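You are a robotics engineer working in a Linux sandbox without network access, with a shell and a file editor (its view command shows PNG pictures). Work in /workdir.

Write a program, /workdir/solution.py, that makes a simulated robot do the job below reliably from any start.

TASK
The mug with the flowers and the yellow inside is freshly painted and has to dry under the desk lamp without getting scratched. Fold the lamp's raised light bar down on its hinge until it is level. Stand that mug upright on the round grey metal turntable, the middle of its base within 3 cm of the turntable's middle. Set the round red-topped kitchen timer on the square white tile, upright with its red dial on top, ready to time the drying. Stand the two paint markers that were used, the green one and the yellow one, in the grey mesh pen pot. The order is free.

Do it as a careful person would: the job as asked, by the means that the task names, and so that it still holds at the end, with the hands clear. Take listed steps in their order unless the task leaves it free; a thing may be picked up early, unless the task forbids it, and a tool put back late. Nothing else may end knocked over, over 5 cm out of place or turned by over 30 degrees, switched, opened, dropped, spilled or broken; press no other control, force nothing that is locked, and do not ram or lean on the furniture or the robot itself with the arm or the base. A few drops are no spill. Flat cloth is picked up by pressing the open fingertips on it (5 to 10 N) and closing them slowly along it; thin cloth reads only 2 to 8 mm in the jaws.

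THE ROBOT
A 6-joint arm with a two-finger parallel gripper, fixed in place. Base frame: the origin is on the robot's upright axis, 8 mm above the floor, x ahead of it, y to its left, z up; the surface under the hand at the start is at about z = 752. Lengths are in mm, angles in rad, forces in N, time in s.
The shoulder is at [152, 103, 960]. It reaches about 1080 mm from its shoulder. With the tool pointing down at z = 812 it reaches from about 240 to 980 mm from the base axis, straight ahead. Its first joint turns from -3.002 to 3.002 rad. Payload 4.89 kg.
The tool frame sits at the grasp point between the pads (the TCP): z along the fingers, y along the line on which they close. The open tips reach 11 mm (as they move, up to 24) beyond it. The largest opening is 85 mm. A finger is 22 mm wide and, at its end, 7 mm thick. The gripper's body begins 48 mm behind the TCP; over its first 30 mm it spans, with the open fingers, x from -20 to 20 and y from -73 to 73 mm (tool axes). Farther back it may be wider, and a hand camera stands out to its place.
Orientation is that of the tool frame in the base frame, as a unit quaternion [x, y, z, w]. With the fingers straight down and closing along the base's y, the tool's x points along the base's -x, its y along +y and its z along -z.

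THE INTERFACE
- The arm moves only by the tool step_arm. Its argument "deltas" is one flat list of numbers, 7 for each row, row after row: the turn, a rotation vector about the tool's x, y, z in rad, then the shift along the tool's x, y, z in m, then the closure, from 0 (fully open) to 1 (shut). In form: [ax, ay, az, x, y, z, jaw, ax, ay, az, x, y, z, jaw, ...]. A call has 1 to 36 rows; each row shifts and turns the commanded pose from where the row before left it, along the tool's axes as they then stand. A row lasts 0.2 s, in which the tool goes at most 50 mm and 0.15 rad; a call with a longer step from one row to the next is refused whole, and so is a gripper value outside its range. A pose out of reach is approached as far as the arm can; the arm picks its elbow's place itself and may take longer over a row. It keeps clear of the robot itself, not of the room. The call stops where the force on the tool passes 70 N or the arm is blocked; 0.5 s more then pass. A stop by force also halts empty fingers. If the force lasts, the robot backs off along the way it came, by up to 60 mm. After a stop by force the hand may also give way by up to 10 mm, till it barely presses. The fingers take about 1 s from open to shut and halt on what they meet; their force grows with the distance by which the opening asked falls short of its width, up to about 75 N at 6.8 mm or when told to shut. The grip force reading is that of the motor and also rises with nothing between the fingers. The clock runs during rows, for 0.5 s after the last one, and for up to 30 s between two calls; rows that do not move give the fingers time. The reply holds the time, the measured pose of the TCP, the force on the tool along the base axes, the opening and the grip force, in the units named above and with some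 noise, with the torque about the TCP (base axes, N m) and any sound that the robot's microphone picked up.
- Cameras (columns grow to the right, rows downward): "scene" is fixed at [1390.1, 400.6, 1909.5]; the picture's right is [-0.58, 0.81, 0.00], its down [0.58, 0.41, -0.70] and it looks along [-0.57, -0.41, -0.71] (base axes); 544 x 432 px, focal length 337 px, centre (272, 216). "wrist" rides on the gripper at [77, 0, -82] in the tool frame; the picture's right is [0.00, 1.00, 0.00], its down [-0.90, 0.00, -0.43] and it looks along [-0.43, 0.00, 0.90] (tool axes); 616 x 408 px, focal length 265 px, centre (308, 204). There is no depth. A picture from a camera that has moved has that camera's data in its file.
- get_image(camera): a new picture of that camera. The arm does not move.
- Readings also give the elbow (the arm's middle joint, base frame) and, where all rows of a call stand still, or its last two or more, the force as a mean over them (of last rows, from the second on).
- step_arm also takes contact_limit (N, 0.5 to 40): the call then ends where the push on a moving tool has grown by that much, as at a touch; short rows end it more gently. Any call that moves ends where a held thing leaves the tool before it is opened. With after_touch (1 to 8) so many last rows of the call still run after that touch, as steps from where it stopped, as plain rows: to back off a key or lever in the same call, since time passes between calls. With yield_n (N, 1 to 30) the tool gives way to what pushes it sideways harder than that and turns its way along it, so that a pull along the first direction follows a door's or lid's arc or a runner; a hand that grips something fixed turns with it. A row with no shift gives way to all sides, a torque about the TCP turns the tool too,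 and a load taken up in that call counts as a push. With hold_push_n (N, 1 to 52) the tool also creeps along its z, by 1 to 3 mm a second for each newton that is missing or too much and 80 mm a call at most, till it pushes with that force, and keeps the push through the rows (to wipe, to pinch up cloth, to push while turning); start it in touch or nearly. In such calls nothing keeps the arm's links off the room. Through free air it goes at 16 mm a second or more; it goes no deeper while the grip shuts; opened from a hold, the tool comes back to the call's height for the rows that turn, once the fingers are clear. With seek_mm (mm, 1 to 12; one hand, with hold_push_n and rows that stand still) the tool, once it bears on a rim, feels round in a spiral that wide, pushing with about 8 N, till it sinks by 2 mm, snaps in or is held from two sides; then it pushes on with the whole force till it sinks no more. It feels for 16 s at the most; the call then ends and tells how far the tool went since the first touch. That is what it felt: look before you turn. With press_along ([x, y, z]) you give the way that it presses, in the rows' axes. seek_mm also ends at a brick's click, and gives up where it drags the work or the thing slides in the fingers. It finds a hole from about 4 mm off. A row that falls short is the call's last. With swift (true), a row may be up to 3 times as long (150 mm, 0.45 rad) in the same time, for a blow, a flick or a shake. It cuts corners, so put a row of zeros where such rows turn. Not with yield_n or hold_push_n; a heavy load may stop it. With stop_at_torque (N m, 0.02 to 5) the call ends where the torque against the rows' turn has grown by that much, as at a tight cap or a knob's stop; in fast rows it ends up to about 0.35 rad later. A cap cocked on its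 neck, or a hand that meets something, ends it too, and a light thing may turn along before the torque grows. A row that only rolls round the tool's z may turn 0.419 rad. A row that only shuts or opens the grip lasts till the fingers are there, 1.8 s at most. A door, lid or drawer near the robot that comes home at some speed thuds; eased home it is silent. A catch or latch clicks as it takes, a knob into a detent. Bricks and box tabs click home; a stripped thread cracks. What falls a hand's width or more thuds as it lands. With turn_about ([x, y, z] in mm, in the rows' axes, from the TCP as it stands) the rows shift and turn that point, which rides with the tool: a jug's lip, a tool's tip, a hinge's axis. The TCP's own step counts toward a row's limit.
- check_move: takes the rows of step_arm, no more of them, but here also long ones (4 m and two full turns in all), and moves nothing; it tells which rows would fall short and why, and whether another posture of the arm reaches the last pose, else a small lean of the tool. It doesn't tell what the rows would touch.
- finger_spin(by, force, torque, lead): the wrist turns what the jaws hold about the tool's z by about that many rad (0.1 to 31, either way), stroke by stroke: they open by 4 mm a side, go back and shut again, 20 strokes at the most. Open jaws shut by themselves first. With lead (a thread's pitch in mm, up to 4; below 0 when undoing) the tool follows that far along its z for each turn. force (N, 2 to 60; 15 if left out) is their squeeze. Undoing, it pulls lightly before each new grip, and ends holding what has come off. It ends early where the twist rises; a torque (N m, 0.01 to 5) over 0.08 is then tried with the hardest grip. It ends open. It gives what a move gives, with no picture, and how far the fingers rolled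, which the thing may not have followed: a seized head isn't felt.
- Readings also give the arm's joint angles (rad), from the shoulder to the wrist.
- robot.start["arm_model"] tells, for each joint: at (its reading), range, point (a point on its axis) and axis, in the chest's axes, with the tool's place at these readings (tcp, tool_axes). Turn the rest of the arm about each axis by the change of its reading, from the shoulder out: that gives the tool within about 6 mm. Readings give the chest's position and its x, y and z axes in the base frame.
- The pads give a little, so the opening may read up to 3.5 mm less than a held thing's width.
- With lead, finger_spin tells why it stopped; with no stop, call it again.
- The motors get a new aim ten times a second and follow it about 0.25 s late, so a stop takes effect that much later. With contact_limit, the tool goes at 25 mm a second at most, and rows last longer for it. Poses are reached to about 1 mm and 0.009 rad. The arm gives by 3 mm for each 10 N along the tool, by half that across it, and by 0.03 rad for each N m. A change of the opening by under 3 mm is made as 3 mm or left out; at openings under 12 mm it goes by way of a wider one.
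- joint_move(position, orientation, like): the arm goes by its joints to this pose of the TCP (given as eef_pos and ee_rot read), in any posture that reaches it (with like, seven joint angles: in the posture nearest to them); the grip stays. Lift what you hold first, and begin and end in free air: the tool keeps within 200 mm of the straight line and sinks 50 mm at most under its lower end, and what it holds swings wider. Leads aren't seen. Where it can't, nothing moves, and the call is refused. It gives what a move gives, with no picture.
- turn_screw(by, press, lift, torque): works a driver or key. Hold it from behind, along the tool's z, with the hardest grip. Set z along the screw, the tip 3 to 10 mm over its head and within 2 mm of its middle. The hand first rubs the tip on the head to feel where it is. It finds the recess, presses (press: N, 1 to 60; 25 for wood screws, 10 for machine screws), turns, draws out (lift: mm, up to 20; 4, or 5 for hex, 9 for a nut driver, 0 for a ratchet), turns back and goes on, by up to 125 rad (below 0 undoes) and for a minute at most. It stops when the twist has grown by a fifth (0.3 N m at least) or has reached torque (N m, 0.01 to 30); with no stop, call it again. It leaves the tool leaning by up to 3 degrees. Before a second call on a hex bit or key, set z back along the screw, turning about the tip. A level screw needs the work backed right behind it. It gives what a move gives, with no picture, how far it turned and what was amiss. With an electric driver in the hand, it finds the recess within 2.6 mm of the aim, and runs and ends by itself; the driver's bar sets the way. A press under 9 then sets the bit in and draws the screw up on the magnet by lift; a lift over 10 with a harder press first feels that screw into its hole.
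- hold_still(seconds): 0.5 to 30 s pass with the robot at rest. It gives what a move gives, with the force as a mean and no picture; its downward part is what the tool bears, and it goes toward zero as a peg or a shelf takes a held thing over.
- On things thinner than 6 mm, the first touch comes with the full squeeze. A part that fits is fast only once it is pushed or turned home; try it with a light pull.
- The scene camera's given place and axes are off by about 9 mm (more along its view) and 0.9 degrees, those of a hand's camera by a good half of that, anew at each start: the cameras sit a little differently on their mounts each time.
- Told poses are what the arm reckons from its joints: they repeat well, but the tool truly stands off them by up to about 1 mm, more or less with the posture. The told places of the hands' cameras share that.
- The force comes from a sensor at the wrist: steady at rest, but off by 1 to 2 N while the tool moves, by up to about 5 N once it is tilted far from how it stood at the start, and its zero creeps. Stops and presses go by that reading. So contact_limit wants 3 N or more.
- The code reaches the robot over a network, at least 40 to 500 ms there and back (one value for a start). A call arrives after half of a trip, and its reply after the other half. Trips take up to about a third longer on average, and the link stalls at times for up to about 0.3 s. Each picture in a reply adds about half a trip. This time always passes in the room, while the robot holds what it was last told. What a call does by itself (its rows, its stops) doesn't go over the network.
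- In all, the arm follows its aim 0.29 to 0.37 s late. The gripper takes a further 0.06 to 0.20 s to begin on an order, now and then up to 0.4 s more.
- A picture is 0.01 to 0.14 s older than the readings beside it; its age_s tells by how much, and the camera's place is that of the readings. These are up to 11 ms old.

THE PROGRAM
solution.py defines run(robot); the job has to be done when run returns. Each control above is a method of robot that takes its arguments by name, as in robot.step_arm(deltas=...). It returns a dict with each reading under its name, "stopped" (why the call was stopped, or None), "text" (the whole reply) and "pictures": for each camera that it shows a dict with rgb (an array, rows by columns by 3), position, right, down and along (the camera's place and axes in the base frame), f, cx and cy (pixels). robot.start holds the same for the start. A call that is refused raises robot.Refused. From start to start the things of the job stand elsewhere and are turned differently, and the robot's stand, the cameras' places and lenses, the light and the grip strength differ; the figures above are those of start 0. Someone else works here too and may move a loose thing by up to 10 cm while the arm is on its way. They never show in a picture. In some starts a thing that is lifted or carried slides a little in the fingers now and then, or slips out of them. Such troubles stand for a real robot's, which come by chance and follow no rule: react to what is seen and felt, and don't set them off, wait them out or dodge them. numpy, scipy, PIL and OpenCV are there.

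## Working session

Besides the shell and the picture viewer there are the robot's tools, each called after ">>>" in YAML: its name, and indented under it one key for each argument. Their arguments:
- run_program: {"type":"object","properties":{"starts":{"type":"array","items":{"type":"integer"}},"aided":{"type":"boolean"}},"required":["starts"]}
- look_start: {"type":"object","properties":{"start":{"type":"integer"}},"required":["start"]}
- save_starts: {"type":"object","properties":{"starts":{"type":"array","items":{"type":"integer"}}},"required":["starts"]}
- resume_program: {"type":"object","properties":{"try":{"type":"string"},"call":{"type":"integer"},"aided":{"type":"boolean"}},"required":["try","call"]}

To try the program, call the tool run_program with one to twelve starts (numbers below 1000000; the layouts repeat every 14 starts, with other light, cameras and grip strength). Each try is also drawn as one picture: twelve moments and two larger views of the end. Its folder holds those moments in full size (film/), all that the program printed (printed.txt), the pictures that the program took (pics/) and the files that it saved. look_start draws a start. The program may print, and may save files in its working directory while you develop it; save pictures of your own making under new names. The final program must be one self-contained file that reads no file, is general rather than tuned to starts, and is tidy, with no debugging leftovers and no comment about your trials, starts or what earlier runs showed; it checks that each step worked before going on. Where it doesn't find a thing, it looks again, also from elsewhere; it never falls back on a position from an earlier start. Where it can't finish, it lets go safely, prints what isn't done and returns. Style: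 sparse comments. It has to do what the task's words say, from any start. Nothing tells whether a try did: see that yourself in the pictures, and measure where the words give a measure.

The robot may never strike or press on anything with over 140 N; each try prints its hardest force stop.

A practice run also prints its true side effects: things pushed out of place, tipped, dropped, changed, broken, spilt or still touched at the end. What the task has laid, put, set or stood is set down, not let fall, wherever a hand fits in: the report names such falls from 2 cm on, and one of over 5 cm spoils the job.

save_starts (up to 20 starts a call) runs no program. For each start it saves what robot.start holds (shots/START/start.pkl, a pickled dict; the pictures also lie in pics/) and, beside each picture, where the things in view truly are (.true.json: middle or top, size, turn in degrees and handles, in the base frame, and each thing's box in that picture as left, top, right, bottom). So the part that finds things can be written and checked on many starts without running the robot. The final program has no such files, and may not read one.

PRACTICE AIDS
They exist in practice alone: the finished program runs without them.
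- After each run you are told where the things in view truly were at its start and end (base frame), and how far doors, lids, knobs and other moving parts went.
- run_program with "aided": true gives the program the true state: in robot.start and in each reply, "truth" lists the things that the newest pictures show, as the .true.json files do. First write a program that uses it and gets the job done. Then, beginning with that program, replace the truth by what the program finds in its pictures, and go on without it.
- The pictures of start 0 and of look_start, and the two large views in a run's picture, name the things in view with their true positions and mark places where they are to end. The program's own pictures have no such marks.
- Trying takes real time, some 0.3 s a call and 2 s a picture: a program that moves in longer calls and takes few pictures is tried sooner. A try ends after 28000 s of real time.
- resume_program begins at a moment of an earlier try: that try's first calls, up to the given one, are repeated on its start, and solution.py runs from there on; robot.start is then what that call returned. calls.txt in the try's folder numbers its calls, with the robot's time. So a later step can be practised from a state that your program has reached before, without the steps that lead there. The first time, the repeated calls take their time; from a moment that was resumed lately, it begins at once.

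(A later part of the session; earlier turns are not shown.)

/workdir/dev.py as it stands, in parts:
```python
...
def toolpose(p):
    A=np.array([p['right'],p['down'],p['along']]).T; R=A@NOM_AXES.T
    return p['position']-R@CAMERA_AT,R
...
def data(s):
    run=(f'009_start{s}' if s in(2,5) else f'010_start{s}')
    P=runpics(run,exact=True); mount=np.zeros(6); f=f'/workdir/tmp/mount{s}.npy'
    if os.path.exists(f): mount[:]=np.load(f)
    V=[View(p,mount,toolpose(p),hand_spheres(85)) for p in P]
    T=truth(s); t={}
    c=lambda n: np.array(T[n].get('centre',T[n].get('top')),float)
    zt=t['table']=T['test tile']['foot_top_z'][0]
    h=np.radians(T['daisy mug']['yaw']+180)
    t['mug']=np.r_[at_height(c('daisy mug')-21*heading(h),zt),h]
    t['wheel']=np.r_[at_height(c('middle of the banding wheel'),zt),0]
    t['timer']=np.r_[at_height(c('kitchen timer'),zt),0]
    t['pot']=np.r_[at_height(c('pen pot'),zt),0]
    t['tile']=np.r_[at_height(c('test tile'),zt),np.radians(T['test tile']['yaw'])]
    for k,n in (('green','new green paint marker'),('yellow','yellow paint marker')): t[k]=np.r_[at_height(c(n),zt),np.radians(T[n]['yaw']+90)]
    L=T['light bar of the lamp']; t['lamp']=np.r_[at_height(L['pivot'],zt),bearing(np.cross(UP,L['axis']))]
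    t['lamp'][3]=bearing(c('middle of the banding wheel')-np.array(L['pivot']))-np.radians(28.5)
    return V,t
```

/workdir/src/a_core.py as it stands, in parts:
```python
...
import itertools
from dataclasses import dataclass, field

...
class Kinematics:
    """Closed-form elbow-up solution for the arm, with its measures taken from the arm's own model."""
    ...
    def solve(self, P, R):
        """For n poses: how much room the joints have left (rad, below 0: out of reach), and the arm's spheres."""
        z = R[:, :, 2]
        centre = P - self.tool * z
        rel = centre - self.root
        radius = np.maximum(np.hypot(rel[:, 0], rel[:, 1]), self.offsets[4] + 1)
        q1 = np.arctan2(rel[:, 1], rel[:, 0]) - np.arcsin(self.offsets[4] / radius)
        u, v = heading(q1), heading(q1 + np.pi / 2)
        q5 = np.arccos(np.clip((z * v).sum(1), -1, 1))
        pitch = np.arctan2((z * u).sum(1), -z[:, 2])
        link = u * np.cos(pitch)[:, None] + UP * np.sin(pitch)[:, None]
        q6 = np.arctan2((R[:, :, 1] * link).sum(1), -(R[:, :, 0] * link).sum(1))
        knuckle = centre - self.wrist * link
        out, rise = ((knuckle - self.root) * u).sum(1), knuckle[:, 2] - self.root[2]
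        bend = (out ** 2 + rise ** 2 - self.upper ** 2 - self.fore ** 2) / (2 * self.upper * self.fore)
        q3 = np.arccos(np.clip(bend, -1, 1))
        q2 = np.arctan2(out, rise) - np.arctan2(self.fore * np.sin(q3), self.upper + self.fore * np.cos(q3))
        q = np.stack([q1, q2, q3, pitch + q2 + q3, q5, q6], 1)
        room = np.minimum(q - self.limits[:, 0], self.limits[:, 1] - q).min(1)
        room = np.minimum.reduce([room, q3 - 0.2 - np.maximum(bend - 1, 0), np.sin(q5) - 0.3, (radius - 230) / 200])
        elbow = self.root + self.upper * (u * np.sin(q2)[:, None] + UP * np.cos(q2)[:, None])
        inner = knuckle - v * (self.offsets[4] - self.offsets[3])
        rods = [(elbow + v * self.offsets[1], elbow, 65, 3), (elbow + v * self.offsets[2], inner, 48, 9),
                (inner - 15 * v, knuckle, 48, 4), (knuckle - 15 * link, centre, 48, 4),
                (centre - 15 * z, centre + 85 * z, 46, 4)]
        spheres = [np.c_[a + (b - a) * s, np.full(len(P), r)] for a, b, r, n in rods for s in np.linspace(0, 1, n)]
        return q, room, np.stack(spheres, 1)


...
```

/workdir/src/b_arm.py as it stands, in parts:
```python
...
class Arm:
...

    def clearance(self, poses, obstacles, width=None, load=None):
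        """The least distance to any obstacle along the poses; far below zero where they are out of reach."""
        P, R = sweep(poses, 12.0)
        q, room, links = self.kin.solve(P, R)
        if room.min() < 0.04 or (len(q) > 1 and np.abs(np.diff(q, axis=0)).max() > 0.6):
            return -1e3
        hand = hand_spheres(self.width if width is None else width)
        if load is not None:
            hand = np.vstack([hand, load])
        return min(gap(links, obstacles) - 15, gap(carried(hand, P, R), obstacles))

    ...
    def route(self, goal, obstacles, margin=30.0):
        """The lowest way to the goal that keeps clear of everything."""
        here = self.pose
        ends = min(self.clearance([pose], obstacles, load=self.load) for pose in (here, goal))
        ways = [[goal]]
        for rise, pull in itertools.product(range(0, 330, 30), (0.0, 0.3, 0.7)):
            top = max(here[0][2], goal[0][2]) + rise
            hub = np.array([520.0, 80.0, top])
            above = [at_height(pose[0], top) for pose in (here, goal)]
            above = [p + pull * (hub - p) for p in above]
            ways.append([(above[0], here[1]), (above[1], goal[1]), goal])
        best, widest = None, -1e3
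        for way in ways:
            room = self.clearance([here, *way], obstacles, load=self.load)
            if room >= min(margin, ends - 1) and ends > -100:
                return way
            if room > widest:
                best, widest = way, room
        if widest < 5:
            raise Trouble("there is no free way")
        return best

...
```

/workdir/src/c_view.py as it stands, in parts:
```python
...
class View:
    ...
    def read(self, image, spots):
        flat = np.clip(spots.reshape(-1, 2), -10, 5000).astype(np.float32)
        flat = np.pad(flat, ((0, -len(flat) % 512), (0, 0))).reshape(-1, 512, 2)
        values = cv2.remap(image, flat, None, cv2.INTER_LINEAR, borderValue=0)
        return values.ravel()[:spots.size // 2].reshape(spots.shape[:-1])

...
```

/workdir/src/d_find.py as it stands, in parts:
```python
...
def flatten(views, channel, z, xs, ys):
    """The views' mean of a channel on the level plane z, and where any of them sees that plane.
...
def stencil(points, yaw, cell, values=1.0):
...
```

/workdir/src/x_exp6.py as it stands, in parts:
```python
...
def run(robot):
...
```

View /workdir/start0/pics/000_scene.png

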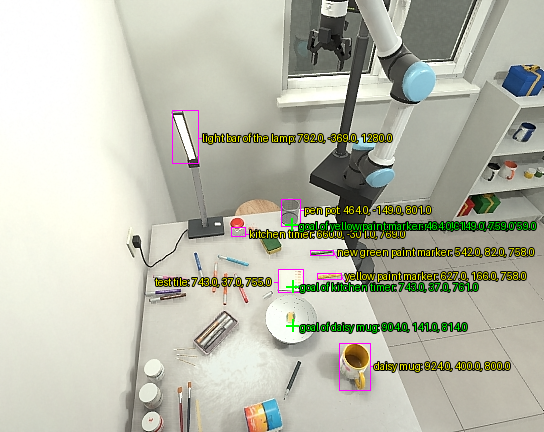

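>>> run_program:
  starts: [1,2,3,4,5,6,7]
  aided: true

```text
start 1: the program ran to its end; ended at 55 s after 34 calls; force stops 0; side effects: none; picture: runs/011_start1/film.png
truly, at the start (base frame, mm): light bar of the lamp middle [755.0, -363.0, 1298.0], turned to 60.0 degrees (shut 0.0, open 60.0); daisy mug middle [882.0, 418.0, 818.0], turned -139.0 degrees; middle of the banding wheel top [895.0, 140.0, 832.0], turned -139.0 degrees; kitchen timer middle [477.0, -36.0, 787.0], turned 16.0 degrees; test tile middle [749.0, -28.0, 773.0], turned -131.0 degrees; new green paint marker middle [529.0, 101.0, 776.0], turned -139.0 degrees; pen pot middle [677.0, 64.0, 819.0], turned -58.0 degrees; yellow paint marker middle [619.0, 180.0, 776.0], turned -139.0 degrees
truly, at the end (base frame, mm): light bar of the lamp middle [755.0, -363.0, 1298.0], turned to 60.0 degrees (shut 0.0, open 60.0); daisy mug middle [882.0, 418.0, 818.0], turned -139.0 degrees; middle of the banding wheel top [895.0, 140.0, 832.0], turned -139.0 degrees; kitchen timer middle [477.0, -36.0, 787.0], turned 16.0 degrees; test tile middle [749.0, -28.0, 773.0], turned -131.0 degrees; new green paint marker middle [529.0, 101.0, 776.0], turned -139.0 degrees; pen pot middle [677.0, 64.0, 819.0], turned -58.0 degrees; yellow paint marker middle [619.0, 180.0, 776.0], turned -139.0 degrees
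truly, parts that move: light bar of the lamp turns from 0 (shut) to 60 (open) degrees: 60 at the start, 60 to 60 on the way, 60 at the end; dial turns from 0 (shut) to 355 (open) degrees: 0 at the start, 0 to 0 on the way, 0 at the end; lamp switch turns from -10 (shut) to 10 (open) degrees: 10 at the start, 10 to 10 on the way, 10 at the end; wheel head turns from 0 (shut) to 360 (open) degrees: -0 at the start, -0 to -0 on the way, -0 at the end

start 2: the program ran to its end; ended at 52 s after 34 calls; force stops 0; side effects: none; picture: runs/011_start2/film.png
truly, at the start (base frame, mm): light bar of the lamp middle [788.0, -408.0, 1292.0], turned to 60.0 degrees (shut 0.0, open 60.0); daisy mug middle [980.0, 393.0, 812.0], turned -139.0 degrees; middle of the banding wheel top [930.0, 94.0, 826.0], turned -139.0 degrees; kitchen timer middle [560.0, -308.0, 781.0], turned 59.0 degrees; test tile middle [759.0, -81.0, 767.0], turned -108.0 degrees; new green paint marker middle [565.0, 57.0, 770.0], turned -139.0 degrees; pen pot middle [477.0, 34.0, 813.0], turned -137.0 degrees; yellow paint marker middle [655.0, 136.0, 770.0], turned -139.0 degrees
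truly, at the end (base frame, mm): light bar of the lamp middle [788.0, -408.0, 1292.0], turned to 60.0 degrees (shut 0.0, open 60.0); daisy mug middle [980.0, 393.0, 812.0], turned -139.0 degrees; middle of the banding wheel top [930.0, 94.0, 826.0], turned -139.0 degrees; kitchen timer middle [560.0, -308.0, 781.0], turned 59.0 degrees; test tile middle [759.0, -81.0, 767.0], turned -108.0 degrees; new green paint marker middle [565.0, 57.0, 770.0], turned -139.0 degrees; pen pot middle [477.0, 34.0, 813.0], turned -137.0 degrees; yellow paint marker middle [655.0, 136.0, 770.0], turned -139.0 degrees
truly, parts that move: light bar of the lamp turns from 0 (shut) to 60 (open) degrees: 60 at the start, 60 to 60 on the way, 60 at the end; dial turns from 0 (shut) to 355 (open) degrees: 0 at the start, 0 to 0 on the way, 0 at the end; wheel head turns from 0 (shut) to 360 (open) degrees: -0 at the start, -0 to -0 on the way, -0 at the end; lamp switch turns from -10 (shut) to 10 (open) degrees: 10 at the start, 10 to 10 on the way, 10 at the end

start 3: the program ran to its end; ended at 64 s after 34 calls; force stops 0; side effects: none; picture: runs/011_start3/film.png
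truly, at the start (base frame, mm): light bar of the lamp middle [807.0, -273.0, 1288.0], turned to 60.0 degrees (shut 0.0, open 60.0); daisy mug middle [686.0, 436.0, 807.0], turned -130.0 degrees; middle of the banding wheel top [870.0, 246.0, 821.0], turned -130.0 degrees; kitchen timer middle [490.0, 55.0, 776.0], turned 13.0 degrees; test tile middle [717.0, 91.0, 762.0], turned -137.0 degrees; new green paint marker middle [515.0, 152.0, 765.0], turned -130.0 degrees; pen pot middle [404.0, -29.0, 808.0], turned -140.0 degrees; yellow paint marker middle [592.0, 244.0, 765.0], turned -130.0 degrees
truly, at the end (base frame, mm): light bar of the lamp middle [807.0, -273.0, 1288.0], turned to 60.0 degrees (shut 0.0, open 60.0); daisy mug middle [686.0, 436.0, 807.0], turned -130.0 degrees; middle of the banding wheel top [870.0, 246.0, 821.0], turned -130.0 degrees; kitchen timer middle [490.0, 55.0, 776.0], turned 13.0 degrees; test tile middle [717.0, 91.0, 762.0], turned -137.0 degrees; new green paint marker middle [515.0, 152.0, 765.0], turned -130.0 degrees; pen pot middle [404.0, -29.0, 808.0], turned -140.0 degrees; yellow paint marker middle [592.0, 244.0, 765.0], turned -130.0 degrees
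truly, parts that move: light bar of the lamp turns from 0 (shut) to 60 (open) degrees: 60 at the start, 60 to 60 on the way, 60 at the end; dial turns from 0 (shut) to 355 (open) degrees: 0 at the start, 0 to 0 on the way, 0 at the end; lamp switch turns from -10 (shut) to 10 (open) degrees: 10 at the start, 10 to 10 on the way, 10 at the end; wheel head turns from 0 (shut) to 360 (open) degrees: -0 at the start, -0 to -0 on the way, -0 at the end

start 4: the program ran to its end; ended at 50 s after 34 calls; force stops 0; side effects: none; picture: runs/011_start4/film.png
truly, at the start (base frame, mm): light bar of the lamp middle [748.0, -327.0, 1291.0], turned to 60.0 degrees (shut 0.0, open 60.0); daisy mug middle [754.0, 409.0, 811.0], turned -135.0 degrees; middle of the banding wheel top [860.0, 183.0, 825.0], turned -135.0 degrees; kitchen timer middle [540.0, -238.0, 780.0], turned 33.0 degrees; test tile middle [658.0, 65.0, 766.0], turned 5.0 degrees; new green paint marker middle [497.0, 124.0, 769.0], turned -135.0 degrees; pen pot middle [451.0, 19.0, 812.0], turned 29.0 degrees; yellow paint marker middle [583.0, 208.0, 769.0], turned -135.0 degrees
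truly, at the end (base frame, mm): light bar of the lamp middle [748.0, -327.0, 1291.0], turned to 60.0 degrees (shut 0.0, open 60.0); daisy mug middle [754.0, 409.0, 811.0], turned -135.0 degrees; middle of the banding wheel top [860.0, 183.0, 825.0], turned -135.0 degrees; kitchen timer middle [540.0, -238.0, 780.0], turned 33.0 degrees; test tile middle [658.0, 65.0, 766.0], turned 5.0 degrees; new green paint marker middle [497.0, 124.0, 769.0], turned -135.0 degrees; pen pot middle [451.0, 19.0, 812.0], turned 29.0 degrees; yellow paint marker middle [583.0, 208.0, 769.0], turned -135.0 degrees
truly, parts that move: light bar of the lamp turns from 0 (shut) to 60 (open) degrees: 60 at the start, 60 to 60 on the way, 60 at the end; dial turns from 0 (shut) to 355 (open) degrees: 0 at the start, 0 to 0 on the way, 0 at the end; lamp switch turns from -10 (shut) to 10 (open) degrees: 10 at the start, 10 to 10 on the way, 10 at the end; wheel head turns from 0 (shut) to 360 (open) degrees: -0 at the start, -0 to -0 on the way, -0 at the end

start 5: the program ran to its end; ended at 60 s after 34 calls; force stops 0; side effects: none; picture: runs/011_start5/film.png
truly, at the start (base frame, mm): light bar of the lamp middle [756.0, -291.0, 1281.0], turned to 60.0 degrees (shut 0.0, open 60.0); daisy mug middle [874.0, 504.0, 801.0], turned -133.0 degrees; middle of the banding wheel top [844.0, 224.0, 815.0], turned -133.0 degrees; kitchen timer middle [582.0, -281.0, 770.0], turned -47.0 degrees; test tile middle [698.0, 144.0, 756.0], turned 153.0 degrees; new green paint marker middle [484.0, 148.0, 759.0], turned -133.0 degrees; pen pot middle [341.0, 101.0, 802.0], turned -147.0 degrees; yellow paint marker middle [566.0, 236.0, 759.0], turned -133.0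 degrees
truly, at the end (base frame, mm): light bar of the lamp middle [756.0, -291.0, 1281.0], turned to 60.0 degrees (shut 0.0, open 60.0); daisy mug middle [874.0, 504.0, 801.0], turned -133.0 degrees; middle of the banding wheel top [844.0, 224.0, 815.0], turned -133.0 degrees; kitchen timer middle [582.0, -281.0, 770.0], turned -47.0 degrees; test tile middle [698.0, 144.0, 756.0], turned 153.0 degrees; new green paint marker middle [484.0, 148.0, 759.0], turned -133.0 degrees; pen pot middle [341.0, 101.0, 802.0], turned -147.0 degrees; yellow paint marker middle [566.0, 236.0, 759.0], turned -133.0 degrees
truly, parts that move: light bar of the lamp turns from 0 (shut) to 60 (open) degrees: 60 at the start, 60 to 60 on the way, 60 at the end; dial turns from 0 (shut) to 355 (open) degrees: 0 at the start, 0 to 0 on the way, 0 at the end; lamp switch turns from -10 (shut) to 10 (open) degrees: 10 at the start, 10 to 10 on the way, 10 at the end; wheel head turns from 0 (shut) to 360 (open) degrees: -0 at the start, -0 to -0 on the way, -0 at the end

start 6: the program ran to its end; ended at 44 s after 18 calls; force stops 0; side effects: none; picture: runs/011_start6/film.png
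truly, at the start (base frame, mm): light bar of the lamp middle [828.0, -278.0, 1282.0], turned to 60.0 degrees (shut 0.0, open 60.0); daisy mug middle [786.0, 433.0, 801.0], turned -130.0 degrees; middle of the banding wheel top [893.0, 241.0, 815.0], turned -130.0 degrees; kitchen timer middle [599.0, -227.0, 771.0], turned -99.0 degrees; test tile middle [719.0, 86.0, 756.0], turned 41.0 degrees; new green paint marker middle [537.0, 148.0, 760.0], turned -130.0 degrees; pen pot middle [390.0, 56.0, 802.0], turned -4.0 degrees; yellow paint marker middle [615.0, 240.0, 760.0], turned -130.0 degrees
truly, at the end (base frame, mm): light bar of the lamp middle [828.0, -278.0, 1282.0], turned to 60.0 degrees (shut 0.0, open 60.0); daisy mug middle [786.0, 433.0, 801.0], turned -130.0 degrees; middle of the banding wheel top [893.0, 241.0, 815.0], turned -130.0 degrees; kitchen timer middle [599.0, -227.0, 771.0], turned -99.0 degrees; test tile middle [719.0, 86.0, 756.0], turned 41.0 degrees; new green paint marker middle [537.0, 148.0, 760.0], turned -130.0 degrees; pen pot middle [390.0, 56.0, 802.0], turned -4.0 degrees; yellow paint marker middle [615.0, 240.0, 760.0], turned -130.0 degrees; wheel head middle [893.0, 241.0, 809.0], turned to -0.0 degrees (shut 0.0, open 360.0); banding wheel middle [893.0, 241.0, 773.0], turned -130.0 degrees; cap of the black marker middle [854.0, 98.0, 760.0], turned -104.0 degrees; cap of the grey marker middle [1037.0, 71.0, 764.0], turned -90.0 degrees; red paint marker middle [902.0, 4.0, 760.0], turned -26.0 degrees; cap of the peach marker middle [1038.0, 36.0, 764.0], turned -90.0 degrees; black paint marker middle [1036.0, 361.0, 760.0], turned 105.0 degrees; white paint marker middle [1080.0, 54.0, 764.0], turned 90.0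 degrees
truly, parts that move: light bar of the lamp turns from 0 (shut) to 60 (open) degrees: 60 at the start, 60 to 60 on the way, 60 at the end; dial turns from 0 (shut) to 355 (open) degrees: 0 at the start, 0 to 0 on the way, 0 at the end; wheel head turns from 0 (shut) to 360 (open) degrees: -0 at the start, -0 to -0 on the way, -0 at the end
test tile there is no free way
yellow paint marker there is no free way
new green paint marker there is no free way
pen pot there is no free way
kitchen timer there is no free way
lamp there is no free way
lamp there is no free way
lamp there is no free way

start 7: the program ran to its end; ended at 29 s after 16 calls; force stops 0; side effects: none; picture: runs/011_start7/film.png
truly, at the start (base frame, mm): light bar of the lamp middle [771.0, -354.0, 1280.0], turned to 60.0 degrees (shut 0.0, open 60.0); daisy mug middle [790.0, 360.0, 800.0], turned -133.0 degrees; middle of the banding wheel top [860.0, 161.0, 814.0], turned -133.0 degrees; kitchen timer middle [493.0, -187.0, 769.0], turned -100.0 degrees; test tile middle [656.0, 43.0, 755.0], turned -145.0 degrees; new green paint marker middle [501.0, 85.0, 758.0], turned -133.0 degrees; pen pot middle [387.0, -69.0, 801.0], turned 106.0 degrees; yellow paint marker middle [582.0, 173.0, 758.0], turned -133.0 degrees
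truly, at the end (base frame, mm): light bar of the lamp middle [771.0, -354.0, 1280.0], turned to 60.0 degrees (shut 0.0, open 60.0); daisy mug middle [790.0, 360.0, 800.0], turned -133.0 degrees; middle of the banding wheel top [860.0, 161.0, 814.0], turned -133.0 degrees; kitchen timer middle [493.0, -187.0, 769.0], turned -100.0 degrees; test tile middle [656.0, 43.0, 755.0], turned -145.0 degrees; new green paint marker middle [501.0, 85.0, 758.0], turned -133.0 degrees; pen pot middle [387.0, -69.0, 801.0], turned 106.0 degrees; yellow paint marker middle [582.0, 173.0, 758.0], turned -133.0 degrees; wheel head middle [860.0, 161.0, 808.0], turned to -0.0 degrees (shut 0.0, open 360.0); banding wheel middle [860.0, 161.0, 772.0], turned -133.0 degrees; black paint marker middle [1009.0, 274.0, 758.0], turned 102.0 degrees; sunset mug middle [1170.0, 288.0, 784.0], turned -126.0 degrees; cap of the yellow marker middle [543.0, 210.0, 758.0], turned -133.0 degrees; cap of the black marker middle [815.0, 20.0, 758.0], turned -106.0 degrees
truly, parts that move: light bar of the lamp turns from 0 (shut) to 60 (open) degrees: 60 at the start, 60 to 60 on the way, 60 at the end; dial turns from 0 (shut) to 355 (open) degrees: 0 at the start, 0 to 0 on the way, 0 at the end; lamp switch turns from -10 (shut) to 10 (open) degrees: 10 at the start, 10 to 10 on the way, 10 at the end; wheel head turns from 0 (shut) to 360 (open) degrees: -0 at the start, -0 to -0 on the way, -0 at the end
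middle of the banding wheel there is no free way
test tile there is no free way
yellow paint marker there is no free way
new green paint marker there is no free way
pen pot there is no free way
kitchen timer there is no free way
lamp there is no free way
lamp there is no free way
lamp there is no free way
```

>>> run_program:
  starts: [8,9,10,11,12,13,14]
  aided: true

```text
start 8: the program ran to its end; ended at 54 s after 34 calls; force stops 0; side effects: none; picture: runs/012_start8/film.png
truly, at the start (base frame, mm): light bar of the lamp middle [763.0, -426.0, 1294.0], turned to 60.0 degrees (shut 0.0, open 60.0); daisy mug middle [794.0, 303.0, 813.0], turned -142.0 degrees; middle of the banding wheel top [929.0, 69.0, 827.0], turned -142.0 degrees; kitchen timer middle [498.0, -244.0, 783.0], turned -105.0 degrees; test tile middle [745.0, -16.0, 768.0], turned -104.0 degrees; new green paint marker middle [562.0, 49.0, 772.0], turned -142.0 degrees; pen pot middle [380.0, -106.0, 814.0], turned 99.0 degrees; yellow paint marker middle [656.0, 124.0, 772.0], turned -142.0 degrees
truly, at the end (base frame, mm): light bar of the lamp middle [763.0, -426.0, 1294.0], turned to 60.0 degrees (shut 0.0, open 60.0); daisy mug middle [794.0, 303.0, 813.0], turned -142.0 degrees; middle of the banding wheel top [929.0, 69.0, 827.0], turned -142.0 degrees; kitchen timer middle [498.0, -244.0, 783.0], turned -105.0 degrees; test tile middle [745.0, -16.0, 768.0], turned -104.0 degrees; new green paint marker middle [562.0, 49.0, 772.0], turned -142.0 degrees; pen pot middle [380.0, -106.0, 814.0], turned 99.0 degrees; yellow paint marker middle [656.0, 124.0, 772.0], turned -142.0 degrees
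truly, parts that move: light bar of the lamp turns from 0 (shut) to 60 (open) degrees: 60 at the start, 60 to 60 on the way, 60 at the end; dial turns from 0 (shut) to 355 (open) degrees: 0 at the start, 0 to 0 on the way, 0 at the end; wheel head turns from 0 (shut) to 360 (open) degrees: -0 at the start, -0 to -0 on the way, -0 at the end; lamp switch turns from -10 (shut) to 10 (open) degrees: 10 at the start, 10 to 10 on the way, 10 at the end

start 9: the program ran to its end; ended at 56 s after 34 calls; force stops 0; side effects: none; picture: runs/012_start9/film.png
truly, at the start (base frame, mm): light bar of the lamp middle [767.0, -324.0, 1297.0], turned to 60.0 degrees (shut 0.0, open 60.0); daisy mug middle [853.0, 495.0, 817.0], turned -134.0 degrees; middle of the banding wheel top [864.0, 189.0, 831.0], turned -134.0 degrees; kitchen timer middle [685.0, -193.0, 786.0], turned 140.0 degrees; test tile middle [703.0, 64.0, 772.0], turned -39.0 degrees; new green paint marker middle [503.0, 119.0, 775.0], turned -134.0 degrees; pen pot middle [403.0, 3.0, 818.0], turned -83.0 degrees; yellow paint marker middle [586.0, 206.0, 775.0], turned -134.0 degrees
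truly, at the end (base frame, mm): light bar of the lamp middle [767.0, -324.0, 1297.0], turned to 60.0 degrees (shut 0.0, open 60.0); daisy mug middle [853.0, 495.0, 817.0], turned -134.0 degrees; middle of the banding wheel top [864.0, 189.0, 831.0], turned -134.0 degrees; kitchen timer middle [685.0, -193.0, 786.0], turned 140.0 degrees; test tile middle [703.0, 64.0, 772.0], turned -39.0 degrees; new green paint marker middle [503.0, 119.0, 775.0], turned -134.0 degrees; pen pot middle [403.0, 3.0, 818.0], turned -83.0 degrees; yellow paint marker middle [586.0, 206.0, 775.0], turned -134.0 degrees
truly, parts that move: light bar of the lamp turns from 0 (shut) to 60 (open) degrees: 60 at the start, 60 to 60 on the way, 60 at the end; dial turns from 0 (shut) to 355 (open) degrees: 0 at the start, 0 to 0 on the way, 0 at the end; lamp switch turns from -10 (shut) to 10 (open) degrees: 10 at the start, 10 to 10 on the way, 10 at the end; wheel head turns from 0 (shut) to 360 (open) degrees: -0 at the start, -0 to -0 on the way, -0 at the end

start 10: the program ran to its end; ended at 68 s after 34 calls; force stops 0; side effects: none; picture: runs/012_start10/film.png
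truly, at the start (base frame, mm): light bar of the lamp middle [777.0, -299.0, 1289.0], turned to 60.0 degrees (shut 0.0, open 60.0); daisy mug middle [841.0, 534.0, 809.0], turned -134.0 degrees; middle of the banding wheel top [873.0, 214.0, 823.0], turned -134.0 degrees; kitchen timer middle [448.0, -129.0, 778.0], turned 22.0 degrees; test tile middle [743.0, 34.0, 764.0], turned -126.0 degrees; new green paint marker middle [513.0, 144.0, 767.0], turned -134.0 degrees; pen pot middle [387.0, 13.0, 810.0], turned -85.0 degrees; yellow paint marker middle [595.0, 230.0, 767.0], turned -134.0 degrees
truly, at the end (base frame, mm): light bar of the lamp middle [777.0, -299.0, 1289.0], turned to 60.0 degrees (shut 0.0, open 60.0); daisy mug middle [841.0, 534.0, 809.0], turned -134.0 degrees; middle of the banding wheel top [873.0, 214.0, 823.0], turned -134.0 degrees; kitchen timer middle [448.0, -129.0, 778.0], turned 22.0 degrees; test tile middle [743.0, 34.0, 764.0], turned -126.0 degrees; new green paint marker middle [513.0, 144.0, 767.0], turned -134.0 degrees; pen pot middle [387.0, 13.0, 810.0], turned -85.0 degrees; yellow paint marker middle [595.0, 230.0, 767.0], turned -134.0 degrees
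truly, parts that move: light bar of the lamp turns from 0 (shut) to 60 (open) degrees: 60 at the start, 60 to 60 on the way, 60 at the end; dial turns from 0 (shut) to 355 (open) degrees: 0 at the start, 0 to 0 on the way, 0 at the end; lamp switch turns from -10 (shut) to 10 (open) degrees: 10 at the start, 10 to 10 on the way, 10 at the end; wheel head turns from 0 (shut) to 360 (open) degrees: -0 at the start, -0 to -0 on the way, -0 at the end

start 11: the program ran to its end; ended at 58 s after 34 calls; force stops 0; side effects: none; picture: runs/012_start11/film.png
truly, at the start (base frame, mm): light bar of the lamp middle [802.0, -272.0, 1279.0], turned to 60.0 degrees (shut 0.0, open 60.0); daisy mug middle [925.0, 446.0, 799.0], turned -131.0 degrees; middle of the banding wheel top [871.0, 245.0, 813.0], turned -131.0 degrees; kitchen timer middle [499.0, -126.0, 768.0], turned 6.0 degrees; test tile middle [717.0, 126.0, 754.0], turned -54.0 degrees; new green paint marker middle [515.0, 156.0, 757.0], turned -131.0 degrees; pen pot middle [485.0, 41.0, 800.0], turned 25.0 degrees; yellow paint marker middle [593.0, 247.0, 757.0], turned -131.0 degrees
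truly, at the end (base frame, mm): light bar of the lamp middle [802.0, -272.0, 1279.0], turned to 60.0 degrees (shut 0.0, open 60.0); daisy mug middle [925.0, 446.0, 799.0], turned -131.0 degrees; middle of the banding wheel top [871.0, 245.0, 813.0], turned -131.0 degrees; kitchen timer middle [499.0, -126.0, 768.0], turned 6.0 degrees; test tile middle [717.0, 126.0, 754.0], turned -54.0 degrees; new green paint marker middle [515.0, 156.0, 757.0], turned -131.0 degrees; pen pot middle [485.0, 41.0, 800.0], turned 25.0 degrees; yellow paint marker middle [593.0, 247.0, 757.0], turned -131.0 degrees
truly, parts that move: light bar of the lamp turns from 0 (shut) to 60 (open) degrees: 60 at the start, 60 to 60 on the way, 60 at the end; dial turns from 0 (shut) to 355 (open) degrees: 0 at the start, 0 to 0 on the way, 0 at the end; lamp switch turns from -10 (shut) to 10 (open) degrees: 10 at the start, 10 to 10 on the way, 10 at the end; wheel head turns from 0 (shut) to 360 (open) degrees: -0 at the start, -0 to -0 on the way, -0 at the end

start 12: the program ran to its end; ended at 56 s after 34 calls; force stops 0; side effects: none; picture: runs/012_start12/film.png
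truly, at the start (base frame, mm): light bar of the lamp middle [762.0, -351.0, 1290.0], turned to 60.0 degrees (shut 0.0, open 60.0); daisy mug middle [846.0, 415.0, 809.0], turned -137.0 degrees; middle of the banding wheel top [892.0, 155.0, 823.0], turned -137.0 degrees; kitchen timer middle [643.0, -280.0, 779.0], turned -55.0 degrees; test tile middle [721.0, -6.0, 764.0], turned 33.0 degrees; new green paint marker middle [528.0, 108.0, 768.0], turned -137.0 degrees; pen pot middle [525.0, -44.0, 810.0], turned -95.0 degrees; yellow paint marker middle [616.0, 189.0, 768.0], turned -137.0 degrees
truly, at the end (base frame, mm): light bar of the lamp middle [762.0, -351.0, 1290.0], turned to 60.0 degrees (shut 0.0, open 60.0); daisy mug middle [846.0, 415.0, 809.0], turned -137.0 degrees; middle of the banding wheel top [892.0, 155.0, 823.0], turned -137.0 degrees; kitchen timer middle [643.0, -280.0, 779.0], turned -55.0 degrees; test tile middle [721.0, -6.0, 764.0], turned 33.0 degrees; new green paint marker middle [528.0, 108.0, 768.0], turned -137.0 degrees; pen pot middle [525.0, -44.0, 810.0], turned -95.0 degrees; yellow paint marker middle [616.0, 189.0, 768.0], turned -137.0 degrees
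truly, parts that move: light bar of the lamp turns from 0 (shut) to 60 (open) degrees: 60 at the start, 60 to 60 on the way, 60 at the end; dial turns from 0 (shut) to 355 (open) degrees: 0 at the start, 0 to 0 on the way, 0 at the end; lamp switch turns from -10 (shut) to 10 (open) degrees: 10 at the start, 10 to 10 on the way, 10 at the end; wheel head turns from 0 (shut) to 360 (open) degrees: -0 at the start, -0 to -0 on the way, -0 at the end

start 13: the program ran to its end; ended at 59 s after 34 calls; force stops 0; side effects: none; picture: runs/012_start13/film.png
truly, at the start (base frame, mm): light bar of the lamp middle [751.0, -443.0, 1286.0], turned to 60.0 degrees (shut 0.0, open 60.0); daisy mug middle [927.0, 295.0, 805.0], turned -140.0 degrees; middle of the banding wheel top [902.0, 57.0, 819.0], turned -140.0 degrees; kitchen timer middle [584.0, -322.0, 774.0], turned -149.0 degrees; test tile middle [688.0, -60.0, 760.0], turned 63.0 degrees; new green paint marker middle [536.0, 26.0, 763.0], turned -140.0 degrees; pen pot middle [444.0, -211.0, 806.0], turned -53.0 degrees; yellow paint marker middle [627.0, 103.0, 763.0], turned -140.0 degrees
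truly, at the end (base frame, mm): light bar of the lamp middle [751.0, -443.0, 1286.0], turned to 60.0 degrees (shut 0.0, open 60.0); middle of the banding wheel top [902.0, 57.0, 819.0], turned -140.0 degrees; kitchen timer middle [584.0, -322.0, 774.0], turned -149.0 degrees; test tile middle [688.0, -60.0, 760.0], turned 63.0 degrees; new green paint marker middle [536.0, 26.0, 763.0], turned -140.0 degrees; pen pot middle [444.0, -211.0, 806.0], turned -53.0 degrees; yellow paint marker middle [627.0, 103.0, 763.0], turned -140.0 degrees
truly, parts that move: light bar of the lamp turns from 0 (shut) to 60 (open) degrees: 60 at the start, 60 to 60 on the way, 60 at the end; dial turns from 0 (shut) to 355 (open) degrees: 0 at the start, 0 to 0 on the way, 0 at the end; wheel head turns from 0 (shut) to 360 (open) degrees: -0 at the start, -0 to -0 on the way, -0 at the end; lamp switch turns from -10 (shut) to 10 (open) degrees: 10 at the start, 10 to 10 on the way, 10 at the end

start 14: the program ran to its end; ended at 60 s after 34 calls; force stops 0; side effects: none; picture: runs/012_start14/film.png
truly, at the start (base frame, mm): light bar of the lamp middle [792.0, -369.0, 1280.0], turned to 60.0 degrees (shut 0.0, open 60.0); daisy mug middle [924.0, 400.0, 800.0], turned -136.0 degrees; middle of the banding wheel top [904.0, 141.0, 814.0], turned -136.0 degrees; kitchen timer middle [660.0, -301.0, 769.0], turned -103.0 degrees; test tile middle [743.0, 37.0, 755.0], turned 32.0 degrees; new green paint marker middle [542.0, 82.0, 758.0], turned -136.0 degrees; pen pot middle [464.0, -149.0, 801.0], turned 88.0 degrees; yellow paint marker middle [627.0, 166.0, 758.0], turned -136.0 degrees
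truly, at the end (base frame, mm): light bar of the lamp middle [792.0, -369.0, 1280.0], turned to 60.0 degrees (shut 0.0, open 60.0); daisy mug middle [924.0, 400.0, 800.0], turned -136.0 degrees; middle of the banding wheel top [904.0, 141.0, 814.0], turned -136.0 degrees; kitchen timer middle [660.0, -301.0, 769.0], turned -103.0 degrees; test tile middle [743.0, 37.0, 755.0], turned 32.0 degrees; new green paint marker middle [542.0, 82.0, 758.0], turned -136.0 degrees; pen pot middle [464.0, -149.0, 801.0], turned 88.0 degrees; yellow paint marker middle [627.0, 166.0, 758.0], turned -136.0 degrees
truly, parts that move: light bar of the lamp turns from 0 (shut) to 60 (open) degrees: 60 at the start, 60 to 60 on the way, 60 at the end; dial turns from 0 (shut) to 355 (open) degrees: 0 at the start, 0 to 0 on the way, 0 at the end; wheel head turns from 0 (shut) to 360 (open) degrees: -0 at the start, -0 to -0 on the way, -0 at the end; lamp switch turns from -10 (shut) to 10 (open) degrees: 10 at the start, 10 to 10 on the way, 10 at the end
```

```bash
cd /workdir; mkdir -p data; for s in $(seq 1 14); do r=$(ls -d runs/01[12]_start$s); mkdir -p data/s$s; cp -r $r/pics data/s$s/; done; du -sh data
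cat > tools.py <<'E'
import pickle, json, numpy as np, cv2, glob, os
def load(s):
    return pickle.load(open(f'/workdir/shots/{s}/start.pkl','rb'))
def truth(s):
    T={}
    for c in ('scene','wrist'):
        for t in json.load(open(f'/workdir/shots/{s}/pics/000_{c}.true.json'))['things']:
            T.setdefault(t['name'],t)
    return T
def save(n,rgb): cv2.imwrite(n,np.ascontiguousarray(rgb[...,::-1]))
def montage(ims,cols):
    h=max(i.shape[0] for i in ims); w=max(i.shape[1] for i in ims)
    rows=(len(ims)+cols-1)//cols
    M=np.zeros((rows*h,cols*w,3),np.uint8)
    for k,i in enumerate(ims):
        if i.ndim==2: i=np.dstack([i]*3)
        M[k//cols*h:k//cols*h+i.shape[0],k%cols*w:k%cols*w+i.shape[1]]=i
    return M
def runpics(run,cam='wrist'):
    out=[]
    d=run if run.startswith('/') else f'/workdir/runs/{run}'
    for f in sorted(glob.glob(f'{d}/pics/*_{cam}.png')):
        j=json.load(open(f[:-4]+'.json')); d={k:(np.array(v) if isinstance(v,list) else v) for k,v in j.items()}
        d['rgb']=cv2.imread(f)[...,::-1].copy(); d['name']=os.path.basename(f)[:-4]; out.append(d)
    return out
def sheet(run,idx=None,cols=3,k=1.0,out='/workdir/tmp/a.png'):
    P=runpics(run); ims=[]
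    for i in (range(len(P)) if idx is None else idx):
        im=cv2.resize(P[i]['rgb'],None,fx=k,fy=k,interpolation=cv2.INTER_AREA); cv2.putText(im,f"{i}:{P[i]['name']}",(3,14),0,0.5,(0,0,255),1); ims.append(im)
    save(out,montage(ims,cols))
E
sed -i "s#run=(f'009_start{s}' if s in(2,5) else f'010_start{s}')#run=f'/workdir/data/s{s}'#; s#runpics(run,exact=True)#runpics(run)#" dev.py
python3 - <<'E'
from dev import *
for s in (6,7):
    P=runpics(f'/workdir/data/s{s}'); p,R=toolpose(P[-1]); k=Kinematics(load(s)); q,room,_=k.solve(p[None],R[None]); print(s,len(P),p,q,room)
E
ls data/s1/pics | head; cat data/s1/pics/003_wrist.true.json | head -c 1500
```

```text
86M	data
6 10 [909.42163621 189.99315404 998.3287609 ] [[0.00640139 1.10745153 0.23267104 1.29342988 1.35976776 0.9168796 ]] [0.03267104]
7 9 [833.90852365 344.12848587 993.98469717] [[0.22794236 1.11260997 0.20856893 1.20104929 1.46151171 0.38495295]] [0.00856893]
000_scene.json
000_scene.png
000_wrist.json
000_wrist.png
002_wrist.json
002_wrist.png
005_wrist.json
005_wrist.png
007_wrist.json
007_wrist.pngcat: data/s1/pics/003_wrist.true.json: No such file or directory
```

```bash
cd /workdir; python3 - <<'E'
s=open('src/a_core.py').read()
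s=s.replace("""        room = np.minimum.reduce([room, q3 - 0.2 - np.maximum(bend - 1, 0), np.sin(q5) - 0.3, (radius - 230) / 200])""",
"""        stretch = self.upper + self.fore - np.hypot(out, rise)
        room = np.minimum.reduce([room, stretch / 200, np.sin(q5) - 0.3, (radius - 230) / 200])""")
s=s.replace("from dataclasses import dataclass, field","from dataclasses import dataclass")
open('src/a_core.py','w').write(s)
s=open('src/b_arm.py').read()
s=s.replace("def clearance(self, poses, obstacles, width=None, load=None):","def clearance(self, poses, obstacles, width=None, load=None, slack=0.06):")
s=s.replace("room.min() < 0.04","room.min() < slack")
s=s.replace("self.clearance([pose], obstacles, load=self.load) for pose in (here, goal))","self.clearance([pose], obstacles, load=self.load, slack=0.01) for pose in (here, goal))")
s=s.replace("self.clearance([here, *way], obstacles, load=self.load)","self.clearance([here, *way], obstacles, load=self.load, slack=0.01)")
open('src/b_arm.py','w').write(s)
E
cat src/a_core.py src/b_arm.py src/x_common.py src/x_exp6.py > solution.py
python3 - <<'E'
from tools import *
ims=[]
for s in (1,2,3,4,5,8,9,11,13):
    P=runpics(f'/workdir/data/s{s}'); ims.append(P[10]['rgb'][30:330,90:526])
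save('tmp/a.png',montage(ims,3))
E
```

```text
(no output)
```

View /workdir/tmp/a.png

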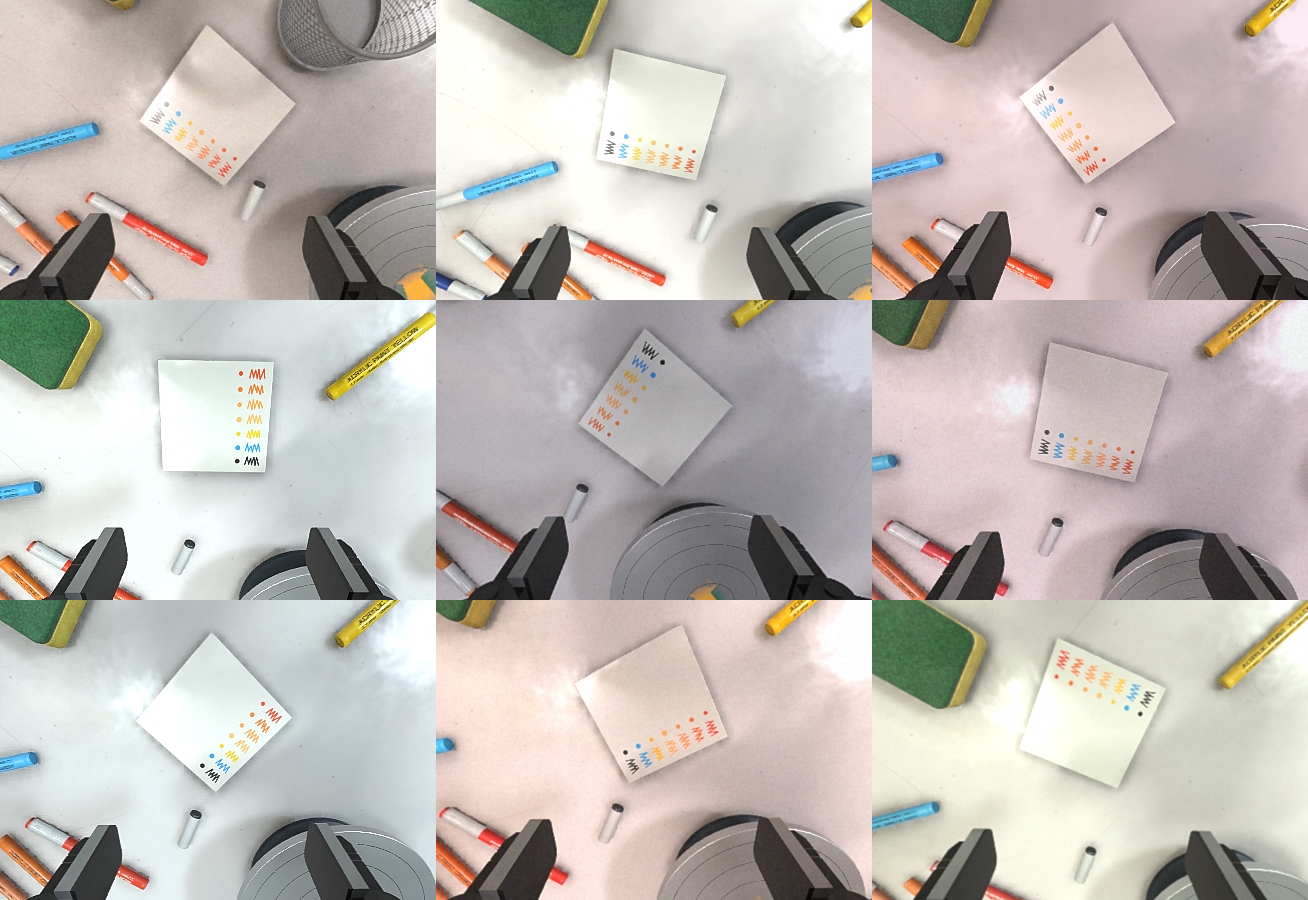

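>>> run_program:
  starts: [6,7]
  aided: true

```text
start 6: the program ran to its end; ended at 66 s after 34 calls; force stops 0; side effects: none; picture: runs/013_start6/film.png
truly, at the start (base frame, mm): light bar of the lamp middle [828.0, -278.0, 1282.0], turned to 60.0 degrees (shut 0.0, open 60.0); daisy mug middle [786.0, 433.0, 801.0], turned -130.0 degrees; middle of the banding wheel top [893.0, 241.0, 815.0], turned -130.0 degrees; kitchen timer middle [599.0, -227.0, 771.0], turned -99.0 degrees; test tile middle [719.0, 86.0, 756.0], turned 41.0 degrees; new green paint marker middle [537.0, 148.0, 760.0], turned -130.0 degrees; pen pot middle [390.0, 56.0, 802.0], turned -4.0 degrees; yellow paint marker middle [615.0, 240.0, 760.0], turned -130.0 degrees
truly, at the end (base frame, mm): light bar of the lamp middle [828.0, -278.0, 1282.0], turned to 60.0 degrees (shut 0.0, open 60.0); daisy mug middle [786.0, 433.0, 801.0], turned -130.0 degrees; middle of the banding wheel top [893.0, 241.0, 815.0], turned -130.0 degrees; kitchen timer middle [599.0, -227.0, 771.0], turned -99.0 degrees; test tile middle [719.0, 86.0, 756.0], turned 41.0 degrees; new green paint marker middle [537.0, 148.0, 760.0], turned -130.0 degrees; pen pot middle [390.0, 56.0, 802.0], turned -4.0 degrees; yellow paint marker middle [615.0, 240.0, 760.0], turned -130.0 degrees
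truly, parts that move: light bar of the lamp turns from 0 (shut) to 60 (open) degrees: 60 at the start, 60 to 60 on the way, 60 at the end; dial turns from 0 (shut) to 355 (open) degrees: 0 at the start, 0 to 0 on the way, 0 at the end; wheel head turns from 0 (shut) to 360 (open) degrees: -0 at the start, -0 to -0 on the way, -0 at the end; lamp switch turns from -10 (shut) to 10 (open) degrees: 10 at the start, 10 to 10 on the way, 10 at the end

start 7: the program ran to its end; ended at 53 s after 34 calls; force stops 0; side effects: none; picture: runs/013_start7/film.png
truly, at the start (base frame, mm): light bar of the lamp middle [771.0, -354.0, 1280.0], turned to 60.0 degrees (shut 0.0, open 60.0); daisy mug middle [790.0, 360.0, 800.0], turned -133.0 degrees; middle of the banding wheel top [860.0, 161.0, 814.0], turned -133.0 degrees; kitchen timer middle [493.0, -187.0, 769.0], turned -100.0 degrees; test tile middle [656.0, 43.0, 755.0], turned -145.0 degrees; new green paint marker middle [501.0, 85.0, 758.0], turned -133.0 degrees; pen pot middle [387.0, -69.0, 801.0], turned 106.0 degrees; yellow paint marker middle [582.0, 173.0, 758.0], turned -133.0 degrees
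truly, at the end (base frame, mm): light bar of the lamp middle [771.0, -354.0, 1280.0], turned to 60.0 degrees (shut 0.0, open 60.0); daisy mug middle [790.0, 360.0, 800.0], turned -133.0 degrees; middle of the banding wheel top [860.0, 161.0, 814.0], turned -133.0 degrees; kitchen timer middle [493.0, -187.0, 769.0], turned -100.0 degrees; test tile middle [656.0, 43.0, 755.0], turned -145.0 degrees; new green paint marker middle [501.0, 85.0, 758.0], turned -133.0 degrees; pen pot middle [387.0, -69.0, 801.0], turned 106.0 degrees; yellow paint marker middle [582.0, 173.0, 758.0], turned -133.0 degrees
truly, parts that move: light bar of the lamp turns from 0 (shut) to 60 (open) degrees: 60 at the start, 60 to 60 on the way, 60 at the end; dial turns from 0 (shut) to 355 (open) degrees: 0 at the start, 0 to 0 on the way, 0 at the end; lamp switch turns from -10 (shut) to 10 (open) degrees: 10 at the start, 10 to 10 on the way, 10 at the end; wheel head turns from 0 (shut) to 360 (open) degrees: -0 at the start, -0 to -0 on the way, -0 at the end
```

```bash
cd /workdir; for s in 6 7; do rm -rf data/s$s/pics; cp -r runs/013_start$s/pics data/s$s/; done
cat > t5.py <<'E'
from dev import *
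K={'timer':'timer','mug':'mug','green marker':'green','yellow marker':'yellow','turntable':'wheel','pot':'pot','tile':'tile','lamp':'lamp'}
CL={'mug':8,'turntable':9,'tile':10,'yellow marker':11,'green marker':12,'pot':13,'timer':14,'lamp':3}
names=sys.argv[1].split(',') if len(sys.argv)>1 else K
R={n:[] for n in names}
def raw(L,views,p):
    out=[]
    xs,ys=(c+np.arange(-50,51)*2.5 for c in p[:2])
    for cue in L.cues:
        ch,h,pts=cue[1:4]
        im,seen=flatten(views,ch,p[2]+h,xs,ys)
        m=lambda im,k: cv2.filter2D(im.astype(np.float32),-1,k,borderType=cv2.BORDER_CONSTANT)[50,50]
        if ch=='edge':
            d=2*(np.arctan2(pts[:,3],pts[:,2])+p[3]); out.append(m(im.real,stencil(pts,p[3],2.5,np.cos(d)))+m(im.imag,stencil(pts,p[3],2.5,np.sin(d))))
        else: out.append(m(im,stencil(pts,p[3],2.5)))
    return out
for s in range(1,15):
    V,t=data(s)
    for n in names:
        R[n].append(raw(LOOKS[n],V[:8],t[K[n]])+raw(LOOKS[n],[V[CL[n]]],t[K[n]]))
np.set_printoptions(precision=2,suppress=True,linewidth=200)
for n in names:
    A=np.array(R[n]); k=A.shape[1]//2; print(n,[(c[0],c[1]) for c in LOOKS[n].cues])
    for lab,a in (('min',A.min(0)),('med',np.median(A,0)),('max',A.max(0))): print(' ',lab,a[:k],a[k:])
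E
OMP_NUM_THREADS=1 timeout 500 python3 t5.py
```

```text
timer [(1.0, 'red'), (-1.5, 'red')]
  min [0.49 0.  ] [0.45 0.  ]
  med [0.59 0.  ] [0.62 0.  ]
  max [0.63 0.02] [0.68 0.02]
mug [(1.0, 'yellow'), (-1.5, 'yellow')]
  min [0.69 0.02] [0.7  0.03]
  med [0.8  0.03] [0.78 0.03]
  max [0.85 0.06] [0.86 0.04]
green marker [(1.0, 'green'), (-1.2, 'vivid'), (-0.6, 'vivid'), (-0.3, 'green'), (0.4, 'green'), (0.1, 'edge')]
  min [0.2  0.01 0.03 0.   0.06 0.43] [0.23 0.01 0.03 0.   0.11 0.55]
  med [0.25 0.02 0.04 0.   0.09 0.59] [0.27 0.01 0.04 0.   0.18 0.72]
  max [0.29 0.03 0.05 0.   0.14 0.75] [0.31 0.02 0.04 0.   0.22 0.86]
yellow marker [(1.0, 'yellow'), (-1.2, 'vivid'), (-0.6, 'vivid'), (-0.3, 'yellow'), (0.4, 'yellow'), (0.1, 'edge')]
  min [0.49 0.01 0.02 0.   0.13 0.48] [0.55 0.01 0.03 0.   0.22 0.79]
  med [0.59 0.02 0.04 0.   0.2  0.62] [0.65 0.01 0.04 0.   0.34 0.85]
  max [0.66 0.03 0.05 0.   0.26 0.73] [0.73 0.02 0.05 0.01 0.42 0.93]
turntable [(1.0, 'edge'), (0.5, 'edge'), (0.4, 'vivid'), (-1.0, 'vivid')]
  min [0.73 0.02 0.41 0.03] [ 0.62 -0.01  0.45  0.02]
  med [0.77 0.04 0.49 0.03] [0.7  0.04 0.52 0.03]
  max [0.8  0.09 0.53 0.04] [0.8  0.11 0.56 0.05]
pot [(0.7, 'edge'), (0.3, 'edge'), (0.5, 'shade'), (-0.5, 'shade'), (-1.0, 'vivid')]
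  min [0.76 0.38 0.26 0.11 0.03] [0.76 0.27 0.33 0.07 0.02]
  med [0.81 0.54 0.38 0.27 0.04] [0.93 0.39 0.42 0.19 0.04]
  max [0.91 0.62 0.51 0.45 0.05] [0.96 0.44 0.49 0.28 0.07]
tile [(0.7, 'edge'), (1.0, 'warm'), (0.4, 'blue'), (0.5, 'lines'), (-1.0, 'vivid')]
  min [0.58 0.07 0.14 0.16 0.  ] [0.7  0.15 0.14 0.02 0.01]
  med [0.81 0.12 0.2  0.25 0.02] [0.86 0.18 0.22 0.21 0.02]
  max [0.91 0.15 0.22 0.29 0.04] [0.94 0.22 0.28 0.37 0.03]
lamp [(0.5, 'edge'), (0.6, 'dark'), (-0.3, 'dark'), (-0.5, 'dark')]
  min [ 0.44  0.91  0.   -0.  ] [ 0.36  0.93  0.   -0.  ]
  med [0.65 0.94 0.   0.  ] [0.62 0.95 0.   0.  ]
  max [0.73 0.96 0.03 0.  ] [0.7  0.96 0.03 0.  ]
```

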